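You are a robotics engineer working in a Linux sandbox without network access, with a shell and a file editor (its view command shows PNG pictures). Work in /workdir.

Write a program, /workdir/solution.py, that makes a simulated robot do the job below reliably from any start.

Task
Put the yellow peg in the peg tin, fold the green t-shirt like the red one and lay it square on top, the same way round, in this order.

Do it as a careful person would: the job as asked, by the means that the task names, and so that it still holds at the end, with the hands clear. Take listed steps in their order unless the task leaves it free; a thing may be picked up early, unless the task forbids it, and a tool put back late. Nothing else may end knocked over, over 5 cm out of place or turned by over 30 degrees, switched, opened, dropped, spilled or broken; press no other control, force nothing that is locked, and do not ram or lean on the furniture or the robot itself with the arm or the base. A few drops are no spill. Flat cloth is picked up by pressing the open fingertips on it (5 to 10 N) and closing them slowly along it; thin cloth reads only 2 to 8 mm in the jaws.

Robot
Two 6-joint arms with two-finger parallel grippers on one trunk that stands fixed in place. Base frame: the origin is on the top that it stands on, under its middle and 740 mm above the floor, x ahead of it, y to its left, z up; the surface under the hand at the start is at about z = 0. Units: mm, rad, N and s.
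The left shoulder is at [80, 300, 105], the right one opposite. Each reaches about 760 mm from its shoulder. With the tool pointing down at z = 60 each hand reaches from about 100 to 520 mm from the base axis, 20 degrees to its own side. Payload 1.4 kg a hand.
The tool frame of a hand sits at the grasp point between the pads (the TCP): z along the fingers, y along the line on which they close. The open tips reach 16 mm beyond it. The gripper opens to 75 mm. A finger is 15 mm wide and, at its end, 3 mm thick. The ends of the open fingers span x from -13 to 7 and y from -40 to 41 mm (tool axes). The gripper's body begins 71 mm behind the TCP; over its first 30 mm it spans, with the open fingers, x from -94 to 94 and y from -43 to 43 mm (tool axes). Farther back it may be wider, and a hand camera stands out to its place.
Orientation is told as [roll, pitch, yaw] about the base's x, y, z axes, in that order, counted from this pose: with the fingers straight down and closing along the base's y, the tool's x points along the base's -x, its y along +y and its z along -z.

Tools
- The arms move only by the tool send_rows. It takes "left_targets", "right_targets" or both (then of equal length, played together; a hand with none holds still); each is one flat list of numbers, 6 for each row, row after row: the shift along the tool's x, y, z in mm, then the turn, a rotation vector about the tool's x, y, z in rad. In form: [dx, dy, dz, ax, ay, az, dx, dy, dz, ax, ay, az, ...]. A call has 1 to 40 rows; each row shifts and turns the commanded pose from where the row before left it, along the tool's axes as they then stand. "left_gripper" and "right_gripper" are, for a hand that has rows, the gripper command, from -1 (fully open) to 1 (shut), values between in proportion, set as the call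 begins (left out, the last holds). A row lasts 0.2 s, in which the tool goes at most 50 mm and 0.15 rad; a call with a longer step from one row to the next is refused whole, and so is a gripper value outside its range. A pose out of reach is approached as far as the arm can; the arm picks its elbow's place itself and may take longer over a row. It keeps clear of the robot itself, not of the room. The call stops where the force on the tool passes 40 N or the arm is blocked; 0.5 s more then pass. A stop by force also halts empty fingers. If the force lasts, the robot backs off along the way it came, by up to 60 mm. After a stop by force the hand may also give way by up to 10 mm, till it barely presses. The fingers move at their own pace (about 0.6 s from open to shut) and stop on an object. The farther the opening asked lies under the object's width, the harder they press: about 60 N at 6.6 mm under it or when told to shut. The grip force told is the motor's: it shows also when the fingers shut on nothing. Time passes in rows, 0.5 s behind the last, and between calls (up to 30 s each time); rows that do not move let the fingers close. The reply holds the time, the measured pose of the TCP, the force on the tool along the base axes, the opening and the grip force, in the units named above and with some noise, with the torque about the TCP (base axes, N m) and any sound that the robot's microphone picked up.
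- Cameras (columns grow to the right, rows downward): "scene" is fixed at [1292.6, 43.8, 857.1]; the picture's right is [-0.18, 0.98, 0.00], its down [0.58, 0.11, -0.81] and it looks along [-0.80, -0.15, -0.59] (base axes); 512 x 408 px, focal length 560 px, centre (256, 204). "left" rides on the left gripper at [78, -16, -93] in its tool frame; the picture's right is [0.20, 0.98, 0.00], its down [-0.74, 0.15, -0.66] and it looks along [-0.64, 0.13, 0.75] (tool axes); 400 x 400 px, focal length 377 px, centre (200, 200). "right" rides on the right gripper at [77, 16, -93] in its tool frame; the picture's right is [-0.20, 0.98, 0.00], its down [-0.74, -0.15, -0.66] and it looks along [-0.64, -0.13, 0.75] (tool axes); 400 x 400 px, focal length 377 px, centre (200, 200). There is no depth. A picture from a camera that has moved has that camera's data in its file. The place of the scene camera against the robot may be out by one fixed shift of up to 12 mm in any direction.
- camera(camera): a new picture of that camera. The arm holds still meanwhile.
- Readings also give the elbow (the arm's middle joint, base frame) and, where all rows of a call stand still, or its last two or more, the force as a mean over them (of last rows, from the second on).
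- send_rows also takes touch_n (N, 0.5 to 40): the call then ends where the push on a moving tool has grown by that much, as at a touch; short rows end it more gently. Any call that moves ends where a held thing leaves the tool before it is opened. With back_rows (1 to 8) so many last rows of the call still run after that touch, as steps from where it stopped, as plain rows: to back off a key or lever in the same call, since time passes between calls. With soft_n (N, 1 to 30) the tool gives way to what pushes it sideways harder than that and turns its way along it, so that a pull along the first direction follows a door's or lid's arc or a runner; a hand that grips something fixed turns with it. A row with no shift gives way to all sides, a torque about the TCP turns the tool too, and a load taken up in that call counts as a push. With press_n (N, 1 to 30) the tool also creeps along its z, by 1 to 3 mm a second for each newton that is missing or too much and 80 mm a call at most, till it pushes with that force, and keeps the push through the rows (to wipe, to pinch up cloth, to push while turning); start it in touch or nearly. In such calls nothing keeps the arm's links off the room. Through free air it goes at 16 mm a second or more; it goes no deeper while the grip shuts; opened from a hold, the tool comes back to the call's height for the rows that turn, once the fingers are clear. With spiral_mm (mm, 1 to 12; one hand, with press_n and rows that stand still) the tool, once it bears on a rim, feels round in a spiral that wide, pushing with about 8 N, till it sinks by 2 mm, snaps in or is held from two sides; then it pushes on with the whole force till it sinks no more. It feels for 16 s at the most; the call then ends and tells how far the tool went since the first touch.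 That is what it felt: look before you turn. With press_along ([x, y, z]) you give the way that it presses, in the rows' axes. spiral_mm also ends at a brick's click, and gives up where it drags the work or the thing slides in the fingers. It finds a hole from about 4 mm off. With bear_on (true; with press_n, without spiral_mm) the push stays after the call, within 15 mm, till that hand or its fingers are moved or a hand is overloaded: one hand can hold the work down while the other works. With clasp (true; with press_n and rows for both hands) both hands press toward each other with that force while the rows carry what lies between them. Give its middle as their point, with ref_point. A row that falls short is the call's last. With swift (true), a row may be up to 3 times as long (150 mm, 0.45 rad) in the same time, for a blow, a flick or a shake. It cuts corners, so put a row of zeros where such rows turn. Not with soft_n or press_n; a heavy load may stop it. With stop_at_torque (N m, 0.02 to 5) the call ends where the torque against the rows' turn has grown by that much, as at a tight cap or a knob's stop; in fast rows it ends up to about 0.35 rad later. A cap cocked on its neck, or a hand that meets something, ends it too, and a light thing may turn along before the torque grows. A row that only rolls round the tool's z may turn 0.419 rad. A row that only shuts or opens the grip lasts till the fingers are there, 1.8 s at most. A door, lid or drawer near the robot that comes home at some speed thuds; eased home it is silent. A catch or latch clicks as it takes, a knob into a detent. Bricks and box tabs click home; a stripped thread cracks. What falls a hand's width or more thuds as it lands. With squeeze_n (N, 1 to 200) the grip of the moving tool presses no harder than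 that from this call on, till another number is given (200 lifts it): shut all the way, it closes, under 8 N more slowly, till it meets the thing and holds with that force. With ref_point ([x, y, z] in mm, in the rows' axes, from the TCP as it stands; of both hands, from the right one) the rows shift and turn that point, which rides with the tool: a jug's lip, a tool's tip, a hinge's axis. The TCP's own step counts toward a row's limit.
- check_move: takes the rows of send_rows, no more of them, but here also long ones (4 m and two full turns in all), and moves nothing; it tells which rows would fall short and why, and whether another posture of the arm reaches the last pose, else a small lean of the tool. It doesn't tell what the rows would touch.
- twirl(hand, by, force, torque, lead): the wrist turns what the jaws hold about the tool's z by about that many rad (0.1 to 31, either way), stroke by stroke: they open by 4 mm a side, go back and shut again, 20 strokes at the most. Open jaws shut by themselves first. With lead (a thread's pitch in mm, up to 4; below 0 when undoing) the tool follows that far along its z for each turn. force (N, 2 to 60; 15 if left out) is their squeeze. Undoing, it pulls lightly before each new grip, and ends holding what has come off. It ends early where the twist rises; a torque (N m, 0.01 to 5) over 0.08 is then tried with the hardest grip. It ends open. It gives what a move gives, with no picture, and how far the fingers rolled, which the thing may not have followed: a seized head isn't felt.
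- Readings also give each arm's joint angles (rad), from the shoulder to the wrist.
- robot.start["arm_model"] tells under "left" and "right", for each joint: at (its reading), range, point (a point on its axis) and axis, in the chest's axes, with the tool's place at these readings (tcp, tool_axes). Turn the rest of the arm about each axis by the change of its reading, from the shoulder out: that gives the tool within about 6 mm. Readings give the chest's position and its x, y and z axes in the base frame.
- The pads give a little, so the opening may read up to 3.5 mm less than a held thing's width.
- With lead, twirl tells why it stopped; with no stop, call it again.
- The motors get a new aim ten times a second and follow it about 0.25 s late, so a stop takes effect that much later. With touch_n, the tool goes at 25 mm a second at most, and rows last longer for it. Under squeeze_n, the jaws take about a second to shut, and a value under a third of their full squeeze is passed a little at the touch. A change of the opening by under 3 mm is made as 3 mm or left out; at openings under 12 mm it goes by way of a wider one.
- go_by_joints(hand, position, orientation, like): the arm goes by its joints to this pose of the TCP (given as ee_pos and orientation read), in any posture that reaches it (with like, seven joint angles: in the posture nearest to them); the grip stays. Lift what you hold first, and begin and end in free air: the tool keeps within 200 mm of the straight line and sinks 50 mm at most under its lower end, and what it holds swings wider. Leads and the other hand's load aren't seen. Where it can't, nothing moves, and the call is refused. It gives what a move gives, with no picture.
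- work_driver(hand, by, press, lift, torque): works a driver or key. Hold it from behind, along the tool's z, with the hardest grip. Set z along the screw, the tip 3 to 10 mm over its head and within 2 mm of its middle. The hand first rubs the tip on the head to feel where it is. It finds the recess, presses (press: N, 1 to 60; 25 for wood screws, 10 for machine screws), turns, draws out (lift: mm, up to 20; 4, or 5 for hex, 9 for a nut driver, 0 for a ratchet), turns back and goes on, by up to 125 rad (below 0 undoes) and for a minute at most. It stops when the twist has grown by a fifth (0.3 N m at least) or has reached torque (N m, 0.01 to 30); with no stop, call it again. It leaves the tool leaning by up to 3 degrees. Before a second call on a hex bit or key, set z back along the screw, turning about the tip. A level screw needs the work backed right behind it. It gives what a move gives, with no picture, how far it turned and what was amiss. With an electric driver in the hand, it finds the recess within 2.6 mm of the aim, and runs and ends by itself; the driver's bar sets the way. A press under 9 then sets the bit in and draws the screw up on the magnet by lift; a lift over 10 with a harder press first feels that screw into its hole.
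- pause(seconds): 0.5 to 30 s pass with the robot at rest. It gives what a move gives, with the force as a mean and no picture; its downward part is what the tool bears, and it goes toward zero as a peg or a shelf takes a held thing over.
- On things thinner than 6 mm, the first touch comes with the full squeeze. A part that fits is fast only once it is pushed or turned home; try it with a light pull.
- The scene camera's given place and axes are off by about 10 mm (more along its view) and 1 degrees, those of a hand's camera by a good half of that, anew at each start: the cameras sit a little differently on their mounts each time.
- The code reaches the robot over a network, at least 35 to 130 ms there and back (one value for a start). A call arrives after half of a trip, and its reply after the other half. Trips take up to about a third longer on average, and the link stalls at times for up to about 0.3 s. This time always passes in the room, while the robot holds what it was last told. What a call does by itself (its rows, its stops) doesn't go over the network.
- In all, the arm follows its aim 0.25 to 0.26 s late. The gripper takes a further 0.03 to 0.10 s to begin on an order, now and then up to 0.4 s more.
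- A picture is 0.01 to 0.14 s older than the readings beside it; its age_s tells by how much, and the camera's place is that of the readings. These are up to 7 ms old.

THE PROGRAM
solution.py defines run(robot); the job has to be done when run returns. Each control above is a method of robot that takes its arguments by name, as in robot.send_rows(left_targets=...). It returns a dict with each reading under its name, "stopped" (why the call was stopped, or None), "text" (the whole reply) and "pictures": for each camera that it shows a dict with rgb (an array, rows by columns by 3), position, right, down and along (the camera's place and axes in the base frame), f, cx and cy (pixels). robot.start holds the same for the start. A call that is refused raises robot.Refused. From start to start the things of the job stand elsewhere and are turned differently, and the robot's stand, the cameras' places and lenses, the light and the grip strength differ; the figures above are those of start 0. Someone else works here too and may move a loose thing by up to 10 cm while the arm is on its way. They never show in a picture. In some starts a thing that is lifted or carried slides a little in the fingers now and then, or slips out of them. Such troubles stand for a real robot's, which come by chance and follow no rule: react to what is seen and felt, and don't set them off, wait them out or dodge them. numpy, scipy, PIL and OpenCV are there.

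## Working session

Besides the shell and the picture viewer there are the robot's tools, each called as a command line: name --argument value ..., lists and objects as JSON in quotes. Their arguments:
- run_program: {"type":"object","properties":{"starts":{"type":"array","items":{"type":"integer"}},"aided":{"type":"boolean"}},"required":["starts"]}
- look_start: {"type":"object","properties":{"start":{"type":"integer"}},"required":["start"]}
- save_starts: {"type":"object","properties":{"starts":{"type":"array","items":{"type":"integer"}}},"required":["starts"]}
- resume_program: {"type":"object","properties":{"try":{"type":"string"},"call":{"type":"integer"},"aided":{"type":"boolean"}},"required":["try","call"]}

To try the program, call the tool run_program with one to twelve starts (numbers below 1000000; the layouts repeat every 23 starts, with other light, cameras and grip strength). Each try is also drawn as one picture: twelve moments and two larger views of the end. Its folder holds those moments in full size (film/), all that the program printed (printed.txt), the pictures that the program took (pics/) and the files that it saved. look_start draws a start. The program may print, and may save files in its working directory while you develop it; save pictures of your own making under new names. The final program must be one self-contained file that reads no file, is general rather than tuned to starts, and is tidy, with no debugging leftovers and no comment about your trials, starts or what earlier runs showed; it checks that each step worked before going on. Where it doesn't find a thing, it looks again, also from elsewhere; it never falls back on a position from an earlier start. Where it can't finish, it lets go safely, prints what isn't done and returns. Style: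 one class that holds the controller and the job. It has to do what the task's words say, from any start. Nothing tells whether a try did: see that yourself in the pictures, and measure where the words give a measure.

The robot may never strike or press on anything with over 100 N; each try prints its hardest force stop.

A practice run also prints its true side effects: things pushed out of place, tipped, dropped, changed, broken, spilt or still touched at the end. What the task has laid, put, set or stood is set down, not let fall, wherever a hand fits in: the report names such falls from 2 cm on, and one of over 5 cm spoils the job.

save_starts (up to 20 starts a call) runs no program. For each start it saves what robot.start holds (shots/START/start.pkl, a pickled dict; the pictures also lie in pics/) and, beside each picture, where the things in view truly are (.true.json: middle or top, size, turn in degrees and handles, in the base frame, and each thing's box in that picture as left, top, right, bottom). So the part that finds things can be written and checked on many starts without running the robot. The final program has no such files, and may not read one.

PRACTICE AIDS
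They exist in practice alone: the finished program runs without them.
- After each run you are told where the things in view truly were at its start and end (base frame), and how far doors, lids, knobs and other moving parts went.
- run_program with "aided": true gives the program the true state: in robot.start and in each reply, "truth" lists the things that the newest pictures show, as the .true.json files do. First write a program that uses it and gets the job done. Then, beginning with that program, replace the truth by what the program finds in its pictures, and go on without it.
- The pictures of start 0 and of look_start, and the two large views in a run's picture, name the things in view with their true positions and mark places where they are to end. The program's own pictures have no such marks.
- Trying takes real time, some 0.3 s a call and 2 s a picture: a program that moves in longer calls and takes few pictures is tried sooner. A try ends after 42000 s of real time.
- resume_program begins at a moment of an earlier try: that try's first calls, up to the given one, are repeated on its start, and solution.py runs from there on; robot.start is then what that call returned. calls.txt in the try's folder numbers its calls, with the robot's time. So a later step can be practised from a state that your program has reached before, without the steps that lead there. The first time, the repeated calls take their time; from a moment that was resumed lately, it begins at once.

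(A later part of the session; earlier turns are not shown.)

```bash
cd /workdir/dev; sed -n 330,700p job.py
```

```text
                return
        raise RuntimeError(f"the {hand} arm is blocked on its way")

    def rise(self, hand, z, gap=None):
        """Take the load off the hand where it stands and lift it straight up."""
        here, tip = self.joints(hand), self.tip(hand)
        tool = self.true_pose(hand, here)[1]
        heights = np.linspace(tip[2], max(z, tip[2]), 4)[1:]
        self.move({hand: [here] + [self.reach(hand, tip[:2], h, tool, 0) for h in heights]}, gap)

    def let_go(self, hand, height=130):
        """Lower what the hand still holds till it touches, open the fingers and lift them clear."""
        tip, tool = self.tip(hand), self.true_pose(hand, self.joints(hand))[1]
        if self.holds(hand) and tip[2] > 25:
            self.move({hand: [self.reach(hand, tip[:2], 12, tool, 0)]}, step=10, touch_n=12)
        self.move({hand: [self.joints(hand)] * 3}, np.clip(self.gap(hand), 30, OPEN), squeeze_n=200)
        self.rise(hand, height)

    def overview(self, hand, target, roll, slant):
        """Joint angles from which the hand's camera sees the target from as high as it can."""
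        arm = self.arms[hand]
        sight = arm.lens_axes @ (0, -0.15, 1) / np.hypot(0.15, 1)

        def cost(joints):
            tcp, tool = self.true_pose(hand, joints)
            lens = tcp + tool @ arm.lens
            ray = np.r_[target, 0] - lens
            ray /= np.linalg.norm(ray)
            return (-lens[2] + 30000 * np.sum((ray - tool @ sight) ** 2)
                    + 2 * max(0, np.degrees(np.arccos(-ray[2])) - slant) ** 2)

        swing = np.radians(bearing(target - arm.base))
        guess = [-swing - 0.45 * roll, -0.2, 1.3, 1.45, 1.57 - 0.6 * roll, 2.0 * roll]
        return minimize(cost, guess, bounds=arm.limits + (0.08, -0.08), options={"maxiter": 60}).x

    def park(self, hand):
        self.travel(hand, self.overview(hand, np.array([410.0, SIDE[hand] * 420]), -1, 25))

    # ------------------------------------------------------------ seeing

    def look(self, hand):
        """Take a picture with the hand's camera."""
        picture = self.robot.camera(camera=hand)["pictures"][hand]
        joints = self.joints(hand)
        tcp, tool = self.forward(self.arms[hand], joints)
        rgb = picture["rgb"].astype(np.float32)
        shot = SimpleNamespace(
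            hand=hand, joints=joints, focal=picture["f"], colours=colours(rgb),
            centre=np.array([picture["cx"], picture["cy"]]) - 0.5,
            lens=tool.T @ (picture["position"] - tcp),
            axes=tool.T @ np.array([picture[k] for k in ("right", "down", "along")]).T)
        hidden = [np.array(part, np.int32) for part in (FINGERS if self.gap(hand) > 60 else HOLDING)]
        shot.clear = cv2.fillPoly(np.ones(rgb.shape[:2], np.float32), hidden, 0)[:, ::-SIDE[hand]]
        edges = green_edges(rgb)
        edges = edges[shot.clear[edges[:, 1].astype(int), edges[:, 0].astype(int)] > 0]
        edges = edges[self.rays(shot, edges)[1][:, 2] < -0.35]
        shot.edges = edges[self.on_plane(shot, edges, 0)[:, 0] < TABLE_X[-1]]
        return shot

    def look_from_above(self, hand, target, roll, slant):
        self.travel(hand, self.overview(hand, np.array(target, float), roll, slant))
        return self.look(hand)

    def look_from_near(self, hand, xy, z, yaw):
        self.travel(hand, self.reach(hand, xy, z, attitude(yaw)))
        return self.look(hand)

    def survey(self, hand, target, slant, find, name, shots=()):
        """Look from one side after another till `find` is sure; its result and the pictures.

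        `find` gives a place and a score, which is 1 or more where it is sure. A little less will
        do once further views have brought nothing better.
        """
        shots = list(shots)
        side = SIDE[hand]
        views = [(np.add(target, offset), roll)
                 for offset in ((0, 0), (80, 0), (0, side * 110), (-80, 0), (0, -side * 110))
                 for roll in (side, -side)]
        while True:
            place, score = find(shots[-2:]) if shots else (None, 0)
            if score >= min(1, 1.06 - 0.03 * len(shots)):
                return place, shots[-2:]
            if not views:
                raise RuntimeError(f"can't make out {name}")
            aim, roll = views.pop(0)
            if score > 0.7 and len(shots) % 4 in (1, 2):
                aim = place[:2]
            with suppress(RuntimeError):
                shots.append(self.look_from_above(hand, aim, roll, slant))

    def camera_pose(self, shot):
        error = self.arms[shot.hand].error
        tcp, tool = self.true_pose(shot.hand, shot.joints)
        return (tcp + tool @ (shot.lens + error[9:12]),
                tool @ Rotation.from_rotvec(error[6:9]).as_matrix() @ shot.axes)

    def rays(self, shot, pixels):
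        lens, axes = self.camera_pose(shot)
        return lens, np.c_[(pixels - shot.centre) / shot.focal, np.ones(len(pixels))] @ axes.T

    def on_plane(self, shot, pixels, z):
        lens, rays = self.rays(shot, pixels)
        return lens[:2] + rays[:, :2] * (z - lens[2]) / rays[:, 2:]

    def evidence(self, shots, colour, z):
        """A map of the table: 1 where the colour shows at that height, -1 where not, 0 unseen."""
        x, y = np.meshgrid(TABLE_X, TABLE_Y, indexing="ij")
        total = np.zeros(x.shape, np.float32)
        for shot in shots:
            lens, axes = self.camera_pose(shot)
            seen = (np.dstack([x, y, np.full(x.shape, z)]) - lens) @ axes
            pixels = shot.centre + shot.focal * seen[..., :2] / np.maximum(seen[..., 2:], 1)
            votes = np.where(shot.colours[colour], shot.clear, -shot.clear)
            total += cv2.remap(votes, pixels.astype(np.float32), None, cv2.INTER_LINEAR)
        return np.clip(total, -1, 1)

    @staticmethod
    def match(evidence, outline, headings, rim=12, hollow=False):
        """The place where a solid or hollow shape fits a map best, and how well: 1 at the most."""
        if hollow:
            evidence = cv2.dilate(np.maximum(evidence, 0), disc(2))
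        else:
            evidence = cv2.morphologyEx(evidence, cv2.MORPH_CLOSE, disc(22)) / 2
        half = np.linalg.norm(outline, axis=1).max() + rim + CELL
        best = (None, -np.inf)
        for heading in headings:
            inside = filled(outline @ turning(heading), half, CELL).astype(np.float32)
            around = cv2.dilate(inside, disc(rim)) - cv2.dilate(inside, disc(4 * hollow))
            if hollow:
                inside -= cv2.erode(inside, disc(2))
            kernel = inside / inside.sum() - around / around.sum()
            score = cv2.filter2D(evidence, -1, kernel, borderType=cv2.BORDER_CONSTANT)
            i, j = np.unravel_index(score.argmax(), score.shape)
            if score[i, j] > best[1]:
                best = (np.array([TABLE_X[i], TABLE_Y[j], heading]), float(score[i, j]))
        return best

    @staticmethod
    def sample(evidence, place, size):
        """A map's values over a rectangle at a place, as rows along its heading."""
        u, v = np.meshgrid(*(np.linspace(-0.5, 0.5, 21) * side for side in size), indexing="ij")
        cells = (spot(place, np.dstack([u, v])) - (TABLE_X[0], TABLE_Y[0])) / CELL
        return map_coordinates(evidence, np.moveaxis(cells, -1, 0), order=1)

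    def off_shirt(self, place, points):
        """How far points lie outside the outline of the flat shirt."""
        cells = 2 * (local(place, points) - SHIRT_MIDDLE).T + len(self.shirt_field) // 2
        return map_coordinates(self.shirt_field, cells, order=1, mode="nearest")

    def fit_shirt(self, place, points):
        """The place near the given one where the flat shirt's outline runs through the points."""
        for scale in (8, 2):
            place = least_squares(self.off_shirt, place, args=(points,), loss="cauchy", f_scale=scale).x
        return place

    def find_shirt(self, shots, outline):
        place, score = self.match(self.evidence(shots, "green", 3), outline - SHIRT_MIDDLE,
                                  range(-30, 31, 3), rim=50)
        return place, score / 0.55

    def find_folded(self, shots, z):
        """The place and the size of the folded shirt; sure once all four sides are seen."""
        place, score = self.match(self.evidence(shots, "green", z), rectangle(self.size),
                                  self.cloth[2] + np.arange(-36, 37, 4), rim=30)
        points = np.vstack([self.on_plane(shot, shot.edges, z) for shot in shots])

        def misfit(box):
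            outside = np.max(abs(local(box, points)) - box[3:] / 2, axis=1)
            return np.r_[outside, 0.2 * (box[3:] - self.size)]

        box = np.r_[place, self.size]
        for scale in (10, 3):
            box = least_squares(misfit, box, loss="cauchy", f_scale=scale).x
        uv = local(box, points[abs(misfit(box)[:-2]) < 5])
        sides = (np.c_[uv, -uv] - np.tile(box[3:] / 2, 2)).argmax(axis=1)
        whole = np.bincount(sides, minlength=4).min() >= 20
        return box, min(score / 0.6, 1 if whole else 0.9)

    def find_pile(self, shots):
        """The red shirt's place; its print lies at the end away from the collar."""
        evidence = self.evidence(shots, "red", 32)
        outline = rectangle(FOLDED - (0, 6))
        rough = self.match(evidence, outline, range(-90, 90, 6))[0]
        place, score = self.match(evidence, outline, rough[2] + np.arange(-5, 6))
        printed = np.mean(self.sample(evidence, place, FOLDED - 30) < -0.5, axis=1)
        return place + (0, 0, 180 * (printed[:10].sum() > printed[11:].sum())), score / 0.7

    def find_peg(self, shots):
        place, score = self.match(self.evidence(shots, "yellow", 10), rectangle(PEG), range(0, 180, 4))
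        return place, score / 0.65

    def find_tin(self, shots, headings=range(0, 180, 3)):
        evidence = np.max([self.evidence([shot], "rim", TIN_RIM) for shot in shots], axis=0)
        place, score = self.match(evidence, rectangle(TIN - 2), headings, rim=14, hollow=True)
        return place, score / 0.68

    def measure_shirt(self, hand, target, outline=SHIRT):
        """Look roughly where the neck of the spread shirt lies; the pictures that show it."""
        middle, shots = self.survey(hand, target, 48, lambda shots: self.find_shirt(shots, outline),
                                    "the green shirt")
        self.cloth = np.r_[spot(middle, -SHIRT_MIDDLE), middle[2]]
        return shots

    def measure_cloth(self, floor=0):
        """Look where the folded shirt lies now, and how large it is; the pictures that show it."""
        box, shots = self.survey("left", self.cloth[:2], 40,
                                 lambda shots: self.find_folded(shots, floor + 12), "the folded shirt")
        self.cloth, self.size = box[:3], box[3:]
        return shots

    def measure_on_pile(self):
        """The points, in the pile's own coordinates, that the green shirt covers."""
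        self.cloth = self.pile
        evidence = self.evidence(self.measure_cloth(PILE_TOP), "green", PILE_TOP + 13)
        cells = np.argwhere(cv2.morphologyEx(evidence, cv2.MORPH_OPEN, disc(4)) > 0)
        points = local(self.pile, cells * CELL + (TABLE_X[0], TABLE_Y[0]))
        return points[np.all(abs(points) < PILE, axis=1)]

    def measure_pile(self):
        target = (400, 490) if self.pile is None else self.pile[:2]
        self.pile, _ = self.survey("left", target, 25, self.find_pile, "the red shirt")
        self.table_end = max(self.table_end, *spot(self.pile, rectangle(FOLDED))[:, 0])

    # ------------------------------------------------------------ calibration

    def fit_arms(self, shots):
        """Fit the arms' errors and the shirt's place to the outline; the misfit that is left."""
        shots = [shot for shot in shots if len(shot.edges) > 20]
        edges = [shot.edges[::max(1, len(shot.edges) // 150)] for shot in shots]
        spread = np.r_[50, 50, 10, ERROR_SPREAD, ERROR_SPREAD]
        centre = np.r_[self.cloth, np.zeros(2 * len(ERROR_SPREAD))]

        def distances(x):
            self.cloth, *errors = np.split(centre + x * spread, [3, 3 + len(ERROR_SPREAD)])
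            for hand, error in zip(HANDS, errors):
                self.set_error(hand, error)
            return [self.off_shirt(self.cloth, self.on_plane(shot, pixels, 3))
                    for shot, pixels in zip(shots, edges)]

        def misfit(x, scale, weight):
            d = np.concatenate(distances(x))
            return np.r_[weight * np.sign(d) * np.sqrt(np.log1p((d / scale) ** 2)), x]

        x = np.zeros(len(spread))
        for stage in ((20, 0.5), (6, 0.5), (2, 0.25)):
            x = least_squares(misfit, x, args=stage, max_nfev=12).x
        return np.median(abs(np.concatenate(distances(x))))

    def calibrate(self):
        for _ in range(2):
            for hand in HANDS:
                self.park(hand)
            self.measure_shirt("right", (400, 90))
            shots = []
            for hand in reversed(HANDS):
                side = SIDE[hand]
                for roll in (side, -side):
                    shots.append(self.look_from_above(hand, spot(self.cloth, (260, 0)), roll, 48))
                self.fit_arms(shots)
                for grip, yaw in (((200, 130), -90), (SLEEVE_GRIP, 0)):
                    xy = spot(self.cloth, np.multiply(grip, (1, side)))
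                    shots.append(self.look_from_near(hand, xy, 122, self.cloth[2] + side * yaw))
                self.park(hand)
            if self.fit_arms(shots) < 5:
                self.table_end = spot(self.cloth, SHIRT)[:, 0].max()
                return
        raise RuntimeError("the pictures don't agree on the outline of the green shirt")

    # ------------------------------------------------------------ the peg

    def put_peg_in_tin(self):
        hand = "right"
        self.tin = peg = np.array([420, -240, 0])
        carried = False
        for tries_left in range(4, -1, -1):
            before = self.tin
            self.tin, shots = self.survey(hand, self.tin[:2], 25, self.find_tin, "the peg tin")
            peg, _ = self.survey(hand, peg[:2], 25, self.find_peg, "the yellow peg", shots)
            if np.all(abs(local(self.tin, spot(peg, [(-40, 0), (40, 0)]))) < TIN / 2):
                self.park(hand)
                return
            hold = self.pick_peg(peg) if tries_left else None
            if hold is not None:
                grey = self.evidence(shots, "grey", TIN_FLOOR + 8)
                slots = [np.r_[spot(self.tin, (0, v)), self.tin[2]] for v in (-21, 21)]
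                free = max(slots, key=lambda slot: self.sample(grey, slot, (90, 36)).mean())
                self.set_peg_down(free, *hold, confirmed=carried and distance(before, self.tin) < 10)
                carried = True
            self.rise(hand, 110)
        raise RuntimeError("the yellow peg is not in the tin")

    def pick_peg(self, peg):
        """Take the peg by its middle; the hand's yaw, lean and height at the grip, or None."""
        hand = "right"
        for z, back in ((105, 45), (45, 15)):
            yaw = self.facing(hand, peg[:2], peg[2])
            shot = self.look_from_near(hand, spot(np.r_[peg[:2], yaw], (-back, 0)), z, yaw)
            seen, score = self.find_peg([shot])
            if score < 0.65 or distance(seen, peg) > 25:
                return None
            peg = seen if z > 100 else peg
        tool = self.true_pose(hand, self.reach(hand, peg[:2], 4, attitude(yaw)))[1]
        z = 3 + 8 * abs(tool[2, 1])
        self.move({hand: [self.reach(hand, peg[:2], h, tool) for h in (40, 26, 26)]}, 42, step=15)
        xy = 2 * peg[:2] - self.tip(hand)[:2]
        if not self.move({hand: [self.reach(hand, xy, z, tool)] * 2}, step=8):
            return None
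        self.move({hand: [self.arms[hand].aim] * 6}, 0, squeeze_n=30)
        if not 9 < self.gap(hand) < 23:
            self.move({hand: [self.arms[hand].aim] * 2}, 42, squeeze_n=200)
            return None
        along = self.true_pose(hand, self.joints(hand))[1][:2, 2] @ turning(yaw)[0]
        return yaw, np.degrees(np.arcsin(along)), self.tip(hand)[2]

    def set_peg_down(self, slot, yaw, lean, height, confirmed):
        """Carry the peg low and level to its place in the tin and let go on the floor of it.

        If the tin isn't there on arrival, the peg is put back, unless a second survey has
        confirmed where the tin stands.
        """
        hand = "right"
        high, here = height + TIN_RIM + 11, np.r_[self.tip(hand)[:2], yaw]

        def pose(place, z):
            return self.reach(hand, place[:2], z, attitude(place[2], lean))

        slot = np.r_[slot[:2], self.facing(hand, slot[:2], slot[2])]
        before = np.r_[spot(slot, (-25, 0)), slot[2]]
        way = [pose(place, high) for place in np.linspace(here, before, 6)]
        self.rise(hand, high)
        if self.gap(hand) > 9 and self.move({hand: way}, step=30):
            seen, score = self.find_tin([self.look(hand)], self.tin[2] + np.arange(-15, 16, 3))
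            there = score > 0.35 and distance(seen, self.tin) < 22
            if there or confirmed:
                slot[:2] += there * (seen - self.tin)[:2] / 2
                self.move({hand: [pose(slot, high)] * 2}, step=15)
                slot[:2] += slot[:2] - self.tip(hand)[:2]
                self.move({hand: [pose(slot, height + TIN_FLOOR - 2)] * 2}, step=10)
            elif self.move({hand: way[::-1]}, step=30):
                self.move({hand: [pose(here, height - 2)] * 2}, step=10)
        self.move({hand: [self.arms[hand].aim] * 3}, 28, squeeze_n=200)

    # ------------------------------------------------------------ the shirt

    def pinch(self, hands, pose, opening, depth):
        """Press open fingertips on the cloth and close them along it; where each hand touched it.

        `pose` gives a hand's joint angles for a height.
        """
        def paths(*heights):
            return {hand: [pose(hand, depth + height) for height in heights] for hand in hands}

        pressed = self.move(paths(26, 17, 10, 4, 0), opening, step=13)
        touched = {hand: self.tip(hand)[:2] for hand in hands}
        if pressed:
            self.move(paths(-0.2, -0.4, -0.6, -0.8), 0)
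        return touched

    def holds(self, hand, layers=1):
        return LAYER * (layers - 0.3) < self.gap(hand) < 17

    def locate_sleeve(self, hand, first):
        """Fit the shirt's place to its unfolded part; how far out its other side lies."""
        side = SIDE[hand]
        outline = SHIRT.copy()
        if not first:
            outline[:, 1] = side * np.maximum(side * outline[:, 1], -FOLD_LINE)

        def fit(shots):
            points = np.vstack([self.on_plane(shot, shot.edges, 3) for shot in shots])
            flat = points[side * local(self.cloth, points)[:, 1] > (-300 if first else -55)]
```

```bash
cd /workdir/dev; sed -n 700,1040p job.py
```

```text
            flat = points[side * local(self.cloth, points)[:, 1] > (-300 if first else -55)]
            if len(flat) < 50:
                return self.cloth, points, np.inf
            place = self.fit_shirt(self.cloth, flat)
            return place, points, np.median(abs(self.off_shirt(place, flat)))

        def cuff(place):
            return spot(place, np.multiply(SLEEVE_GRIP, (1, side)))

        for _ in range(3):
            self.cloth, points, _ = fit(self.measure_shirt(hand, spot(self.cloth, (240, 0)), outline))
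            u, v = (local(self.cloth, points) * (1, side)).T
            far_side = v[(u > 60) & (u < 410) & (v < -55)]
            place, _, misfit = fit([self.look_from_near(hand, cuff(self.cloth), 122, self.cloth[2])])
            if misfit < 4 and distance(cuff(place), cuff(self.cloth)) < 30:
                self.cloth = place
                return -np.median(far_side) if len(far_side) else FOLD_LINE
        raise RuntimeError(f"the {hand} sleeve is not where it should be")

    def room_at_cuff(self, hand):
        """How far the finger that reaches round a cuff would stay from the tin."""
        finger = spot(self.cloth, np.add(SLEEVE_GRIP, (0, 20)) * (1, SIDE[hand]))
        return np.hypot(*np.maximum(abs(local(self.tin, finger)) - TIN / 2, 0))

    def fold_side(self, hand, first):
        """Carry a sleeve over the shirt's back, so that the whole side folds in behind it."""
        side = SIDE[hand]

        def pose(u, v, z):
            return self.reach(hand, spot(self.cloth, (u, side * v)), z, attitude(self.cloth[2]))

        for attempt in range(4):
            spare = FOLD_LINE - self.locate_sleeve(hand, first)
            if not first and abs(spare) > 30:
                raise RuntimeError("the first side of the green shirt hasn't stayed folded")
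            line = FOLD_LINE + (0 if first else np.clip(spare, -8, 8))
            grip = np.subtract(SLEEVE_GRIP, (0, 4 * attempt + np.clip(22 - self.room_at_cuff(hand), 0, 9)))
            self.travel(hand, pose(*grip, 50), 40)
            touched = self.pinch([hand], lambda _, z: pose(*grip, z), 40, -8 - 2.5 * attempt)
            if self.holds(hand):
                u, v = local(self.cloth, touched[hand]) * (1, side)
                end_u, end_v = u - 17, 2 * line - v + 44
                way = [(u, v, 14)] + arch((u, v, 14), (end_u, end_v, 16), 58, 6)
                if self.move({hand: [pose(*point) for point in way]}, step=140, turn=0.42, swift=True):
                    break
            self.let_go(hand)
        else:
            raise RuntimeError(f"the fingers keep no hold of the {hand} sleeve")
        away = ((3, 17), (9, 17), (25, 18), (45, 22), (60, 35), (65, 70))
        self.move({hand: [pose(end_u, end_v - on, z) for on, z in away]}, 18)
        self.rise(hand, 110)
        self.park(hand)

    def fold_sides(self):
        """Begin on the right, or on the left to draw the right cuff away from the tin."""
        first, second = HANDS if self.room_at_cuff("right") < 14 else reversed(HANDS)
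        self.fold_side(first, True)
        self.fold_side(second, False)
        self.cloth = np.r_[spot(self.cloth, SHIRT_MIDDLE), self.cloth[2]]
        self.size = np.array([SHIRT_LENGTH, 2 * FOLD_LINE])
        self.measure_cloth()
        if np.any(abs(self.size - (SHIRT_LENGTH, 2 * FOLD_LINE)) > 35):
            raise RuntimeError("the sides of the green shirt haven't stayed folded")

    def stroke(self, route, grip, yaw, depth, gap=OPEN):
        """Press the left fingertips on the cloth and lead it through the places of a route."""
        hand, start = "left", route[0]

        def pose(place, z):
            return self.reach(hand, spot(place, grip), z, attitude(yaw + place[2] - start[2]))

        self.travel(hand, pose(start, depth + 78), gap)
        self.move({hand: [pose(start, depth + 32), pose(start, depth)]}, step=15)
        places = [place for a, b in zip(route, route[1:]) for place in np.linspace(a, b, 7)[1:]]
        if self.move({hand: [pose(place, depth) for place in places]}, step=25):
            lag = np.r_[spot(route[-1], grip) - self.tip(hand)[:2], 0]
            self.move({hand: [pose(route[-1] + lag, depth)] * 2}, step=15)
        self.rise(hand, depth + 82)

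    def slide(self, route, grip, yaw, depth):
        """Slide the shirt over the table and look where it has come to lie."""
        self.stroke([self.cloth] + route, grip, yaw, depth)
        self.cloth = route[-1]
        self.measure_cloth()

    def tin_edge(self):
        """How far the tin reaches to the left."""
        return spot(self.tin, rectangle(TIN))[:, 1].max()

    def centre_strip(self):
        """Slide the shirt, its sides folded in, to where both hands reach both of its ends."""
        for _ in range(4):
            lowest = max(25, self.tin_edge() + 115)
            goal = np.array([155 + SHIRT_LENGTH / 2, np.clip(self.cloth[1], lowest, max(lowest, 55)), 0])
            if np.all(abs(goal - self.cloth) < (10, 15, 5)):
                return
            way = local(self.cloth, goal[:2])
            grip = way / max(abs(way) / (120, 40))
            yaw = self.facing("left", spot(self.cloth, grip), bearing(goal - self.cloth))
            self.slide([goal], grip, yaw, -6)
        raise RuntimeError("the green shirt can't be slid into the reach of both hands")

    def locate_neck(self, hand, neck):
        """The neck's place as the hand sees it from beside its shoulder, or None if it isn't there."""
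        side = SIDE[hand]
        shot = self.look_from_near(hand, spot(neck, (30, side * 130)), 122, neck[2] - side * 100)
        points = self.on_plane(shot, shot.edges, 3)
        u, v = local(neck, points).T
        points = points[(u < 30) & (abs(v) < FOLD_LINE - 14)]
        if len(points) < 50:
            return None
        place = self.fit_shirt(neck, points)
        return place if np.all(abs(place - neck) < (25, 25, 12)) else None

    def locate_hem(self, neck):
        """How much farther from the neck's place the hem lies now than on the flat shirt."""
        shifts = []
        for hand in HANDS:
            shot = self.look(hand)
            u, v = (local(neck, self.on_plane(shot, shot.edges, 5)) - (SHIRT_LENGTH, 0)).T
            found = u[(abs(u) < 40) & (abs(v) < FOLD_LINE - 10)]
            if len(found) > 20:
                shifts.append(np.median(found))
        return np.mean(shifts) if shifts else 0

    def at_shoulder(self, hand, neck, u, v, z, tilt=0):
        """Joint angles for a hand that leans in from its side of the shirt; v counts toward it."""
        side = SIDE[hand]
        tool = attitude(neck[2] - side * np.interp(u, (0, 200), (100, 90)), 28, -side * tilt)
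        return self.reach(hand, spot(neck, (u, side * v)), z, tool, 0)

    def pinch_shoulders(self, neck):
        """Take a shoulder in each hand; the (u, v) of each grip, or None.

        A hand that closes on nothing has pushed the cloth's edge back, and has moved toward the
        finger that bore the load. It tries again there, tilted onto its other finger.
        """
        grips, tilts, empty = {}, dict.fromkeys(HANDS, 4.5), HANDS
        for hand in HANDS:
            seen = self.locate_neck(hand, neck)
            if seen is None:
                return None
            u, v = local(neck, spot(seen, (12, SIDE[hand] * 70))) * (1, SIDE[hand])
            grips[hand] = np.array([u, (v + 70) / 2])
            self.travel(hand, self.at_shoulder(hand, neck, 60, 150, 90), 46)

        def pose(hand, z):
            return self.at_shoulder(hand, neck, *grips[hand], z, tilts[hand])

        for _ in range(3):
            self.move({hand: [pose(hand, 50)] for hand in empty}, 46)
            touched = self.pinch(empty, pose, 46, -2.5)
            empty = [hand for hand in empty if not self.holds(hand)]
            if not empty:
                return grips
            for hand in empty:
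                if self.gap(hand) < 17:
                    drift = local(neck, self.tip(hand)[:2]) - local(neck, touched[hand])
                    tilts[hand] += 3 if drift[0] > 0 else -4
                    grips[hand][0] -= 7
                self.let_go(hand, 50)
        return None

    def fold_across(self):
        """Carry both shoulders over to the hem, which turns the collar and the print up."""
        def together(ways, gap=None):
            return self.move({hand: [self.at_shoulder(hand, neck, *point) for point in way]
                              for hand, way in ways.items()}, gap)

        for _ in range(3):
            self.centre_strip()
            neck = np.r_[spot(self.cloth, (self.size[0] / 2 - SHIRT_LENGTH, 0)), self.cloth[2]]
            grips = self.pinch_shoulders(neck)
            if grips:
                ways = {hand: np.array([(u, v, 16)] + arch((u, v, 14), (SHIRT_LENGTH - 51, v + 3, 22), 90, 15))
                        for hand, (u, v) in grips.items()}
                if together({hand: way[:-4] for hand, way in ways.items()}):
                    break
            for hand in HANDS:
                self.let_go(hand)
            self.park("right")
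            self.measure_cloth()
        else:
            raise RuntimeError("the shoulders can't be carried to the hem")
        shift = self.locate_hem(neck)
        ways = {hand: way[-4:] + (shift, 0, 0) for hand, way in ways.items()}
        together(ways)
        away = np.array([(3, 0, 0), (9, 0, 0), (25, 0, 1), (40, 0, 11), (45, 0, 48), (0, 90, 68)])
        together({hand: way[-1] + away for hand, way in ways.items()}, 20)
        self.park("right")
        self.cloth = np.r_[spot(neck, (SHIRT_LENGTH + shift - FOLDED[0] / 2 + 10, 0)), neck[2] + 180]
        self.size = FOLDED
        self.check_packet()

    def check_packet(self):
        self.measure_cloth()
        if np.any(abs(self.size - FOLDED) > 40):
            raise RuntimeError("the green shirt doesn't lie folded to the size of the red one")

    def turn_packet(self):
        """Slide the packet to a free part of the table and turn it to the pile's heading."""
        self.measure_pile()
        pile_edge = spot(self.pile, rectangle(FOLDED))[:, 1].min()
        free = np.array([400, min(max(150, self.tin_edge() + 170), pile_edge - 165)])
        turn = 1.08 * wrap(self.pile[2] - self.cloth[2])
        yaw = bearing((free + self.cloth[:2]) / 2 - self.arms["left"].base) - turn / 2
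        self.slide([np.r_[free, self.cloth[2] + share * turn] for share in (0.1, 1)], (0, 0), yaw, -2)

    def bring_beside_pile(self):
        """Slide the packet to the pile's right: in line with it, as far as the table's end allows."""
        for _ in range(4):
            self.measure_pile()
            across = np.r_[self.pile[:2], wrap(self.pile[2], 180)]
            overhang = spot(across, rectangle(FOLDED) + BESIDE)[:, 0].max() - self.table_end
            beside = BESIDE - (max(0, overhang - 30) / turning(across[2])[0, 0], 0)
            turn = wrap(self.pile[2] - self.cloth[2])
            if np.all(abs(local(across, self.cloth[:2]) - beside) < 14) and abs(turn) < 3.5:
                return
            goal = np.r_[spot(across, beside), self.cloth[2] + 1.08 * turn]
            yaw = bearing(goal[:2] - self.arms["left"].base) - turn
            if abs(wrap(yaw - bearing(self.cloth[:2] - self.arms["left"].base))) > 100:
                yaw = self.facing("left", self.cloth[:2], yaw)
            self.slide([goal], (0, 0), yaw, -2)
        raise RuntimeError("the folded shirt can't be lined up with the pile")

    def draw_onto_pile(self, attempt):
        """Pinch the packet's edge next to the pile, lift it over the pile and lay it down."""
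        hand, opening = "left", 56
        across = np.r_[spot(self.pile, (-8, 0)), wrap(self.pile[2], 180)]
        packet = np.r_[spot(self.cloth, (-15, 0)), wrap(self.cloth[2], 180)]
        grip = spot(packet, (0, self.size[1] / 2 - 12))

        def tilted(xy, z, heading, lean, most, least=-40):
            for tilt in range(most, least, -1):
                joints, margin = self.solve(hand, np.r_[xy, z], attitude(heading, lean, tilt))
                if margin > 0.06:
                    return joints
            return None

        def plan(lean, least):
            """The ways over the pile and away from it; a wide packet or a leaning hand goes farther."""
            on = 0.8 * (self.size[1] - 180) + 0.45 * lean
            way = [(*local(across, grip) + (0, 10), 35), (0, -115, 130), (0, -60, 148)]
            way += [(0, v + on, z) for v, z in ((-18, 170), (7, 165), (32, 140), (46, 100), (51, 58))]
            away = way[-1] + np.array([(0, 3, 0), (0, 10, 0), (0, 25, 2), (0, 35, 14), (0, 35, 54)])
            return [[tilted(spot(across, (u, v)), z, across[2], lean, 15 if v < -100 else 10, least)
                     for u, v, z in points] for points in (way, away)]

        def at_grip(_, z):
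            return tilted(grip, z + 7, packet[2], lean, 15 + 2 * attempt)

        for least, lean in product((-5, -15, -25, -35), range(0, 39, 2)):
            way, away = plan(lean, least)
            if all(joints is not None for joints in way + away + [at_grip(hand, 75)]):
                break
        else:
            raise RuntimeError("the pile is out of reach")
        self.travel(hand, at_grip(hand, 75), opening)
        self.pinch([hand], at_grip, opening, -10 - 3 * attempt)
        if not (self.holds(hand, layers=3) and self.move({hand: way}, step=33)):
            self.let_go(hand)
            return False
        self.move({hand: away}, 30)
        self.rise(hand, 140)
        return True

    def lay_on_pile(self):
        for attempt in range(3):
            if self.draw_onto_pile(attempt):
                return
            self.check_packet()
            self.bring_beside_pile()
        raise RuntimeError("the fingers keep no hold of the folded shirt")

    def square_up(self):
        """Smooth the edge that was held toward the collar, and pull the folded end into line."""
        def pull(grip, by):
            yaw = bearing(spot(self.pile, grip) - self.arms["left"].base)
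            self.stroke([self.pile, np.r_[spot(self.pile, by), self.pile[2]]], grip, yaw, PILE_TOP + 4, 40)

        ahead = 1 if abs(wrap(self.pile[2])) < 90 else -1
        pull((-48, 50 * ahead), (-22, -5 * ahead))
        for tries_left in (2, 1, 0):
            points = self.measure_on_pile()
            u, v = points.T
            beside = v[u > u.max() - 70]
            aside = (beside.max() + beside.min()) / 2
            if not tries_left or -12 < aside * ahead < 6:
                break
            pull((45, -25 * np.sign(aside)), (0, -np.sign(aside) * min(15 + abs(aside), 40)))
        off = abs(np.array([points.max(axis=0), -points.min(axis=0)]) - PILE / 2).max()
        skew = abs(wrap(cv2.minAreaRect(points.astype(np.float32))[2], 90))
        if off > 25 or skew > 8:
            raise RuntimeError(f"the green shirt lies {off:.0f} mm and {skew:.0f} degrees off the red one")

    # ------------------------------------------------------------ the job

    def steps(self):
        return [
            ("looking over the table", self.calibrate),
            ("putting the peg in the tin", self.put_peg_in_tin),
            ("folding the sides in", self.fold_sides),
            ("folding the shirt across", self.fold_across),
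            ("turning the shirt", self.turn_packet),
            ("lining the shirt up with the pile", self.bring_beside_pile),
            ("laying the shirt on the pile", self.lay_on_pile),
            ("squaring the shirt on the pile", self.square_up),
        ]

    def withdraw(self):
        """Let go of what is still held and lift the hands clear."""
        for hand in HANDS:
            busy = self.tip(hand)[2] < 120 or self.gap(hand) < 17
            for action in [self.let_go] * int(busy) + [self.park]:
                try:
                    action(hand)
                except (RuntimeError, self.robot.Refused) as trouble:
                    print(f"Trouble while withdrawing: {trouble}.")

    def run(self):
        steps = self.steps()
        try:
            while steps:
                steps[0][1]()
                steps.pop(0)
        except (RuntimeError, self.robot.Refused) as trouble:
            print(f"Stopped: {trouble}. Not done: {', '.join(name for name, _ in steps)}.")
        else:
            print("The peg is in the tin and the green shirt lies folded on the red one.")
        self.withdraw()


def run(robot):
    Job(robot).run()
```

```bash
cd /workdir/dev; cat tail.py; cat mk.sh; cat sq.py; cat land2.py; ls ../runs | tail -30
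```

```text
# ---- practice only
import os, sys, time, pickle, re, copy
class Dev(Job):
    def __init__(s, robot):
        sys.stdout = open('out.txt', 'w', buffering=1); s.t0 = time.time(); s.n = 0; s.log = []; s.stage = ''; s.truth = {}; s.pics = 0
        s.start = int(re.search(r'start(\d+)', os.getcwd()).group(1))
        class Proxy:
            start = robot.start; Refused = robot.Refused
            def __getattr__(p, name):
                def call(**k):
                    r = getattr(robot, name)(**k); s.n += 1
                    for t in r.get('truth') or []: s.truth[t['name']] = t
                    e = dict(n=s.n, stage=s.stage, name=name, k={a: b for a, b in k.items() if 'targets' not in a}, r={a: b for a, b in r.items() if a != 'pictures'})
                    if name == 'camera': s.pics += 1; e['pic'] = s.pics
                    s.log.append(e); return r
                return call
        if RESUME:
            s.shirt_field = Job(type('R', (), {'start': pickle.load(open('/workdir/shots/3/start.pkl', 'rb'))})).shirt_field
            s.__dict__.update(pickle.load(open(RESUME, 'rb'))); s.robot = Proxy(); s.t0 = time.time(); s.log = []; s.pics = 0; s.readings = {**s.readings, **robot.start}; s.skip = s.stage
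        else: s.skip = None; super().__init__(Proxy())
    def say(s, *a): print(f"#{s.n} t={s.readings['time']} w={time.time()-s.t0:.0f}", *a)
    def move(s, paths, gap=None, **k):
        ok = super().move(paths, gap, **k); who = sys._getframe(1).f_code.co_name
        if who != 'travel' or not ok:
            for h in paths:
                s.say(who, h, s.tip(h).round(), 'err', (s.tip(h) - s.tip(h, paths[h][-1])).round(), 'F', np.round(s.readings[h + '_contact_force']), 'gap', s.gap(h))
        if not ok: s.say('!!', s.readings['stopped'], [l for l in s.readings['text'].split('\n') if 'reach' in l])
        snd = [l for l in s.readings['text'].split('\n') if 'sound' in l or 'heard' in l]
        if snd: s.say('!!', snd)
        if who in SCENE and s.stage[:3] in 'fol,lay' and paths and min(s.tip(h)[2] for h in paths) < 75: s.robot.camera(camera='scene'); s.tell()
        return ok
    def look(s, hand):
        shot = super().look(hand); p, R = s.camera_pose(shot); s.log[-1].update(p=p, R=R, f=shot.focal, cloth=copy.copy(s.cloth), size=copy.copy(s.size), pile=s.pile); return shot
    def survey(s, hand, target, slant, find, name, shots=()):
        def f(shots):
            r = find(shots); s.say('find', name, 'pic', s.pics, np.round(r[0], 1), round(r[1], 2)); return r
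        r = super().survey(hand, target, slant, f, name, shots); t = s.truth.get({'the peg tin': 'peg tin', 'the yellow peg': 'yellow peg', 'the red shirt': 'folded red t-shirt'}.get(name, 'green t-shirt'), {})
        t and print('      truth', {k: v for k, v in t.items() if k in ('centre', 'yaw', 'tilt', 'neck', 'top_z', 'own_corners', 'foot_top_z')}); return r
    def fit_arms(s, shots):
        r = super().fit_arms(shots); s.say('calib', round(r, 1), s.cloth.round(1)); return r
    def locate_sleeve(s, hand, first):
        r = super().locate_sleeve(hand, first); s.say('sleeve', s.cloth.round(1), 'other', round(r, 1)); return r
    def locate_neck(s, hand, neck):
        r = super().locate_neck(hand, neck); s.say('neck', hand, neck.round(1), None if r is None else (r - neck).round(1)); return r
    def locate_hem(s, neck):
        r = super().locate_hem(neck); s.say('hem', round(r, 1)); return r
    def tell(s):
        if 'truth' not in s.robot.start: return
        t = s.truth.get('green t-shirt')
        if t: s.say('TRUTH', t['neck'], t['own_corners'], t['centre'], t['top_z'])
    def measure_cloth(s, *a):
        r = super().measure_cloth(*a); s.tell(); return r
    def find_tin(s, shots, *a):
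        r = super().find_tin(shots, *a)
        if s.gap('right') < 30 and len(shots) == 1: s.say('held tin', r[0], round(r[1], 2))
        return r
    def measure_on_pile(s):
        p = super().measure_on_pile(); s.log[-1]['tag'] = 'm'; u, v = p.T; b = v[u > u.max() - 70]; c = v[u < u.min() + 70]
        s.say('REP hull', p.min(0).round(), p.max(0).round(), 'ang', round(wrap(cv2.minAreaRect(p.astype('f4'))[2], 90)), 'fold', round((b.max() + b.min()) / 2), 'collar', round((c.max() + c.min()) / 2)); s.report(); return p
    def report(s):
        if 'truth' not in s.robot.start: return
        t = s.truth.get('green t-shirt'); r = s.truth.get('folded red t-shirt'); T = pickle.load(open('/workdir/dev/layouts.pkl', 'rb'))[s.start % 23]['folded red t-shirt']; P = np.r_[T['centre'][:2], T['yaw'] - 90]
        C = local(P, np.array(t['corners'])[:, :2]); C = C[np.argsort(np.arctan2(C[:, 1], C[:, 0]))]
        s.say('REP   true', C.round().astype(int).tolist(), 'ang', round(bearing(C[1] - C[0] + C[2] - C[3])), 'hem', local(P, np.array(t['own_corners'])[:2, 0:2])[:, 0].round(), 'neck', local(P, t['neck'][:2]).round(), 'top', t['top_z'], 'red', r and local(P, r['centre'][:2]).round())
    def square_up(s):
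        try:
            s.measure_on_pile(); super().square_up()
        finally:
            pickle.dump(dict(cloth=s.cloth, size=s.size, pile=s.pile), open('end.pkl', 'wb')); s.stage = 'side'
            try:
                a = np.r_[s.pile[:2], wrap(s.pile[2], 180)]; s.travel('left', s.reach('left', spot(a, (0, -120)), 135, attitude(a[2] + 90, 20))); s.look('left')
            except RuntimeError: pass
    def steps(s):
        def wrapped(n, f):
            def g():
                if s.skip and s.skip != n: return
                s.skip = None; s.stage = n; s.say('=====', n)
                pickle.dump({k: v for k, v in s.__dict__.items() if k not in ('robot', 'log', 'shirt_field', 'readings')}|{'readings': {k: v for k, v in s.readings.items() if k != 'pictures'}}, open(f'state_{s.n}.pkl', 'wb'))
                try: f()
                finally: pickle.dump(s.log, open('log.pkl', 'wb'))
            return n, g
        return [wrapped(*x) for x in super().steps()]
RESUME = None
SCENE = ()
def run(robot): Dev(robot).run()
#!/bin/bash
cd /workdir; cat dev/job.py dev/tail.py $1 > solution.py; python3 -c "compile(open('solution.py').read(),'s','exec')"
from rl import *
first,last=[],[]
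for d in sys.argv[1:]:
    T=open(d+'/out.txt').read().strip().split('\n'); R=[l[l.index('REP')+4:] for l in T if 'REP' in l]
    if not os.path.exists(d+'/end.pkl'): print(d[-3:],T[-1]); continue
    H=[r.replace('. ',' ').replace('.]',']') for r in R if 'hull' in r]; U=[r.replace(', ',',').replace('. ',' ').replace('.]',']') for r in R if 'true' in r]
    print(d[-3:],T[-1][:70] if 'Stopped' in T[-1] else 'ok',' > '.join(h[h.index('ang'):] for h in H),H[-1][:H[-1].index('ang')])
    for u in U[:1]+U[-1:]: print('   ',u)
    L=log(d); p=pickle.load(open(d+'/end.pkl','rb'))['pile']; E=[e for e in L if 'tag' in e and 'p' in e]
    for e,o in((E[0],first),(E[-1],last)):
        im=ortho(e,p,55,(130,120)); cv2.rectangle(im,(120-94,130-114),(120+94,130+114),(0,255,255),1); o.append(label(im,d[-3:]))
pad=lambda a:a+[a[0]*0]*(-len(a)%6)
first,last=pad(first),pad(last); tile(sum((first[i:i+6]+last[i:i+6] for i in range(0,len(first),6)),[]),6)
from rl import *
R=[]
for d in sys.argv[1:]:
    if not os.path.exists(d+'/end.pkl') or '498' in d: continue
    st={s['stage']:s for s in (pickle.load(open(f,'rb')) for f in glob.glob(d+'/state_*.pkl'))}; b=st['laying the shirt on the pile']; p=b['pile']; j=job(d); A=pickle.load(open(d+'/log.pkl','rb')); L=[e for e in A if e['stage']=='laying the shirt on the pile' and e['name']=='send_rows']
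    r=LAY[int(d[-3:])%23]['folded red t-shirt']; P=np.r_[r['centre'][:2],r['yaw']-90]
    G=lambda E:[t for e in E for t in (e['r'].get('truth') or []) if t['name']=='green t-shirt']
    t0=G([e for e in A if e['stage'].startswith('lining')])[-1]; t1=G([e for e in A if e['stage'][:2] in('sq','ch') and e['name']=='camera'])[0]
    def cs(t): C=J.local(P,np.array(t['corners'])[:,:2]); m=C.mean(0); return C[np.argsort(np.arctan2(*(C-m).T[::-1]))]
    C0,C1=cs(t0),cs(t1); k=[i for i,e in enumerate(L) if e['k'].get('left_gripper')==1][-1]; j.readings=L[k]['r']; tip=J.local(P,j.tip('left')[:2]); tool=j.true_pose('left',j.joints('left'))[1]; lean=np.degrees(np.arcsin(tool[:2,2]@J.turning(p[2])[0]))
    j.readings=L[k+1]['r']; end=J.local(P,j.tip('left')[:2])
    h0=J.local(P,np.array(t0['own_corners'])[:2,:2])[:,0]-J.local(P,t0['neck'][:2])[0]; h1=J.local(P,np.array(t1['own_corners'])[:2,:2])[:,0]-J.local(P,t1['neck'][:2])[0]
    row=[lean,C0.mean(0)[0],tip[0]-C0.mean(0)[0],end[0],h0[0],h0[1],h1[0],h1[1],C1[0,0],C1[1,0],C1[2,0],C1[3,0],J.bearing(C1[1]-C1[0]+C1[2]-C1[3]),C1.mean(0)[1],b['size'][1]]; R.append(row)
    print(d[8:11],d[-3:],'lean %2.0f start u %4.0f grip %3.0f end %3.0f | hem-neck before %3.0f %3.0f after %3.0f %3.0f | u: trail %4.0f %4.0f lead %3.0f %4.0f ang %2.0f v %3.0f w %.0f'%tuple(row))
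R=np.array(R); X=np.c_[np.ones(len(R)),R[:,0]-17,R[:,1],R[:,2]]
for n,y in(('ang',R[:,12]),('tab',R[:,6]-R[:,4]),('trail hem-end',R[:,8]-R[:,3]),('trail fold-end',R[:,9]-R[:,3]),('lead fold-end',R[:,10]-R[:,3]),('lead collar-end',R[:,11]-R[:,3])):
    c=np.linalg.lstsq(X,y,rcond=None)[0]; print(n,'const,lean,start,grip',c.round(2),'sd',y.std().round(1),(y-X@c).std().round(1))
041_start550
042_start552
042_start553
042_start554
042_start555
042_start556
042_start557
042_start558
042_start559
042_start560
042_start561
042_start565
042_start570
043_start552
044_start552
045_start552
046_start552
047_start552
048_start577
048_start579
048_start583
048_start584
048_start585
048_start588
048_start589
048_start590
048_start591
048_start593
048_start594
048_start597
```

```bash
cd /workdir/dev; python3 land2.py ../runs/027_* ../runs/048_* 2>&1 | tail -40; python3 sq.py ../runs/048_*; diff job_027.py job_048.py | grep -n -i -E "SHIRT_LENGTH - (38|51)|touch" 
```

```text
027 483 lean 21 start u  -11 grip   2 end  -2 | hem-neck before -10  -7 after  -8  10 | u: trail -101  103 lead  80  -81 ang  6 v   5 w 177
027 484 lean 11 start u   -5 grip   1 end  -4 | hem-neck before  -3   2 after  -6  11 | u: trail  -90  116 lead  80  -97 ang 11 v   5 w 178
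027 488 lean 15 start u   -3 grip  -0 end  -1 | hem-neck before -16 -12 after -18  -6 | u: trail -103  111 lead  87  -89 ang  3 v   7 w 183
027 491 lean 36 start u   -3 grip   8 end   1 | hem-neck before -14 -16 after -15  -8 | u: trail -107  103 lead  84 -102 ang  4 v  -2 w 176
027 493 lean 30 start u  -28 grip   2 end   3 | hem-neck before   2   0 after  -9   8 | u: trail -106   95 lead  84  -91 ang  1 v  -2 w 177
027 494 lean  9 start u    4 grip  -3 end  -6 | hem-neck before  -9 -20 after -13  -3 | u: trail -117   95 lead  85  -94 ang  2 v  -2 w 180
027 500 lean  8 start u   -3 grip   1 end   4 | hem-neck before  -8  -5 after  -6  -3 | u: trail  -90  114 lead  94  -84 ang  3 v  14 w 179
027 501 lean 29 start u   -3 grip   1 end  -5 | hem-neck before  -6  -5 after -15  -5 | u: trail -116   94 lead  84  -96 ang -0 v   0 w 180
027 502 lean 21 start u   -7 grip   9 end   8 | hem-neck before  -5   2 after -14  14 | u: trail -101  101 lead  93  -89 ang  1 v  -6 w 187
027 504 lean 15 start u   -5 grip  -2 end -12 | hem-neck before   7   4 after   3  -2 | u: trail -107   96 lead  80 -110 ang  4 v  -5 w 186
048 577 lean  4 start u  -12 grip  -3 end  -7 | hem-neck before -20 -13 after -26  -3 | u: trail -108  102 lead  90  -92 ang  3 v   3 w 180
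048 579 lean 28 start u -125 grip  -3 end  -1 | hem-neck before -18 -15 after -31  -6 | u: trail -127   85 lead  74  -85 ang -1 v  16 w 187
048 583 lean 37 start u    0 grip  -3 end  -8 | hem-neck before -22 -22 after -31  -4 | u: trail -131   88 lead  86  -89 ang -2 v  26 w 183
048 584 lean  9 start u   -6 grip -11 end  -6 | hem-neck before  -5  -9 after -12   2 | u: trail -106  101 lead  97  -88 ang -1 v   7 w 173
048 585 lean 30 start u  -36 grip  -1 end  -9 | hem-neck before -18 -19 after -25 -14 | u: trail -133   80 lead  89  -99 ang -5 v  13 w 185
048 588 lean 18 start u    4 grip -13 end -16 | hem-neck before -21 -21 after -30 -15 | u: trail -108  103 lead  81  -92 ang  4 v  14 w 185
048 589 lean 13 start u  -10 grip  -5 end -11 | hem-neck before  -5  -2 after  -5   5 | u: trail -111  101 lead  83  -93 ang  3 v  15 w 178
048 590 lean  7 start u    8 grip -15 end  -5 | hem-neck before -28 -27 after -30 -17 | u: trail -108  111 lead  94 -102 ang  4 v  -9 w 180
048 591 lean 24 start u  -96 grip   4 end  -6 | hem-neck before -18 -10 after -31  -9 | u: trail -127   90 lead  85  -95 ang  1 v  18 w 181
048 593 lean 36 start u    4 grip -15 end -13 | hem-neck before -17 -14 after -28  -9 | u: trail -122   91 lead  97  -91 ang -5 v   8 w 181
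048 594 lean 19 start u  -12 grip  -5 end -10 | hem-neck before -21  -6 after -28   3 | u: trail -130   78 lead  85  -85 ang -6 v   5 w 190
048 597 lean 19 start u   -8 grip  -6 end  -6 | hem-neck before -17 -13 after -22  -7 | u: trail -115   98 lead  88  -92 ang -3 v   3 w 184
ang const,lean,start,grip [ 2.81 -0.21  0.02  0.27] sd 3.9 3.0
tab const,lean,start,grip [-3.56 -0.2   0.07  0.2 ] sd 4.3 3.0
trail hem-end const,lean,start,grip [-102.43   -0.55    0.15    0.15] sd 10.6 7.0
trail fold-end const,lean,start,grip [105.57  -0.44   0.12  -0.28] sd 9.6 6.4
lead fold-end const,lean,start,grip [ 9.022e+01  7.000e-02  7.000e-02 -8.400e-01] sd 7.8 4.8
lead collar-end const,lean,start,grip [-9.003e+01  5.000e-02 -4.000e-02 -6.900e-01] sd 7.6 6.3
577 ok ang -1 fold 8 collar 8 > ang 2 fold 9 collar 7 > ang -1 fold -4 collar 1 hull [-109  -97] [104  92] 
      true [[-108,-87],[102,-83],[90,101],[-92,82]] ang 3 hem [-109  -87] neck [-83  10] top 88.0 red [0 0]
      true [[-111,-94],[99,-99],[94,83],[-101,72]] ang 1 hem [-111  -94] neck [-88  -1] top 77.0 red [0 0]
579 Stopped: the green shirt lies 21 mm and 8 degrees off the red one. Not ang -6 fold 11 collar 15 > ang -4 fold 12 collar 14 > ang -8 fold -1 collar 10 hull [-129  -88] [ 93 103] 
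      true [[-127,-67],[85,-72],[74,102],[-85,101]] ang -1 hem [-123  -98] neck [-92  21] top 90.0 red [0 0]
      true [[-128,-70],[84,-82],[86,87],[-89,102]] ang -4 hem [-122 -106] neck [-101    6] top 83.0 red [0 0]
583 Stopped: the green shirt lies 17 mm and 13 degrees off the red one. No ang -5 fold 15 collar 23 > ang -5 fold 14 collar 22 > ang -13 fold -1 collar 12 hull [-131  -88] [104 111] 
      true [[-131,-52],[88,-60],[86,106],[-89,112]] ang -2 hem [-125  -98] neck [-94  19] top 89.0 red [0 0]
      true [[-131,-58],[90,-79],[102,82],[-87,111]] ang -7 hem [-122  -95] neck [-91   2] top 79.0 red [0 0]
584 ok ang 0 fold 12 collar 8 > ang 0 fold 13 collar 7 > ang -2 fold -2 collar 1 hull [-107  -88] [111  89] 
      true [[-106,-74],[101,-71],[97,82],[-88,90]] ang -1 hem [-104  -90] neck [-92  10] top 89.0 red [0 0]
      true [[-110,-78],[96,-82],[91,71],[-88,88]] ang -3 hem [-104  -96] neck [-100   -6] top 85.0 red [0 0]
585 ok ang -6 fold 3 collar 14 > ang -5 fold 3 collar 12 hull [-134  -86] [ 95 106] 
      true [[-133,-69],[80,-85],[89,92],[-99,112]] ang -5 hem [-125 -114] neck [-100   11] top 79.0 red [ 1 -0]
      true [[-133,-69],[80,-85],[86,92],[-101,114]] ang -5 hem [-126 -116] neck [-107    4] top 81.0 red [ 1 -0]
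588 ok ang 5 fold 14 collar 0 > ang 6 fold 14 collar -2 > ang 0 fold 0 collar -6 hull [-110  -97] [105  97] 
      true [[-108,-87],[103,-69],[81,108],[-92,102]] ang 4 hem [-116 -101] neck [-86  18] top 93.0 red [0 0]
      true [[-111,-94],[102,-87],[92,89],[-96,93]] ang 0 hem [-115 -101] neck [-88  -2] top 82.0 red [ 0 -1]
589 ok ang 7 fold 12 collar 9 > ang 8 fold 14 collar 5 > ang -1 fold -9 collar -11 hull [-109 -107] [100  85] 
      true [[-111,-72],[101,-62],[83,102],[-93,92]] ang 3 hem [-107  -97] neck [-101   10] top 87.0 red [0 0]
      true [[-87,-107],[100,-83],[92,76],[-94,86]] ang 2 hem [-107  -97] neck [-101  -15] top 83.0 red [0 0]
590 ok ang 1 fold -5 collar -6 > ang -1 fold -6 collar -4 hull [-112 -104] [105  94] 
      true [[-108,-104],[111,-90],[94,86],[-102,74]] ang 4 hem [-108  -95] neck [-78   3] top 83.0 red [0 0]
      true [[-109,-104],[109,-89],[91,85],[-105,73]] ang 4 hem [-109  -98] neck [-82   2] top 80.0 red [0 0]
591 ok ang -5 fold 10 collar 15 > ang -2 fold 10 collar 13 > ang -6 fold 3 collar 11 hull [-127  -82] [102 100] 
      true [[-127,-68],[90,-68],[85,107],[-95,100]] ang 1 hem [-124 -103] neck [-93  25] top 91.0 red [0 0]
      true [[-128,-74],[88,-76],[91,92],[-99,100]] ang -1 hem [-124 -104] neck [-97  11] top 79.0 red [0 0]
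593 ok ang -7 fold 1 collar 9 > ang -5 fold 2 collar 9 hull [-119  -99] [ 99 111] 
      true [[-122,-73],[91,-90],[97,87],[-91,108]] ang -5 hem [-117  -98] neck [-89  16] top 80.0 red [0 0]
      true [[-123,-73],[91,-90],[95,87],[-93,109]] ang -6 hem [-117 -101] neck [-96  12] top 79.0 red [0 0]
594 ok ang -5 fold -1 collar 10 > ang -5 fold 0 collar 7 hull [-127 -100] [ 90 106] 
      true [[-130,-79],[78,-97],[85,88],[-85,109]] ang -6 hem [-122  -91] neck [-95   7] top 88.0 red [0 1]
      true [[-130,-79],[86,-90],[82,87],[-90,108]] ang -5 hem [-123  -89] neck [-97   4] top 85.0 red [0 1]
597 ok ang -4 fold 0 collar 2 > ang 0 fold -2 collar -3 hull [-118  -99] [95 94] 
      true [[-115,-84],[98,-91],[88,87],[-92,100]] ang -3 hem [-113  -98] neck [-91   6] top 80.0 red [0 0]
      true [[-115,-87],[98,-89],[85,86],[-101,96]] ang -2 hem [-114 -104] neck [-99  -1] top 77.0 red [0 0]
56:>         """Press open fingertips on the cloth and close them along it; where each hand touched it.
58:<         `pose` gives a hand's joint angles for a height. Returns where each hand touched the
69:<         return touched if all(1.2 < self.gap(hand) < 17 for hand in hands) else None
73:>         return touched
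105:<             if touched:
159:>             touched = self.pinch(empty, pose, 46, -2.5)
165:>                     drift = local(neck, self.tip(hand)[:2]) - local(neck, touched[hand])
195:<             seen, touched = {}, None
201:<                 touched = self.pinch(HANDS, at_grip, 46, -3 - 2.5 * attempt)
202:<             if touched:
205:<                     u, v = own(hand, touched[hand])
206:<                     end = (SHIRT_LENGTH - 38 - local(seen[hand], touched[hand])[0], v + 3, 22)
215:>                 ways = {hand: np.array([(u, v, 16)] + arch((u, v, 14), (SHIRT_LENGTH - 51, v + 3, 22), 90, 15))
```

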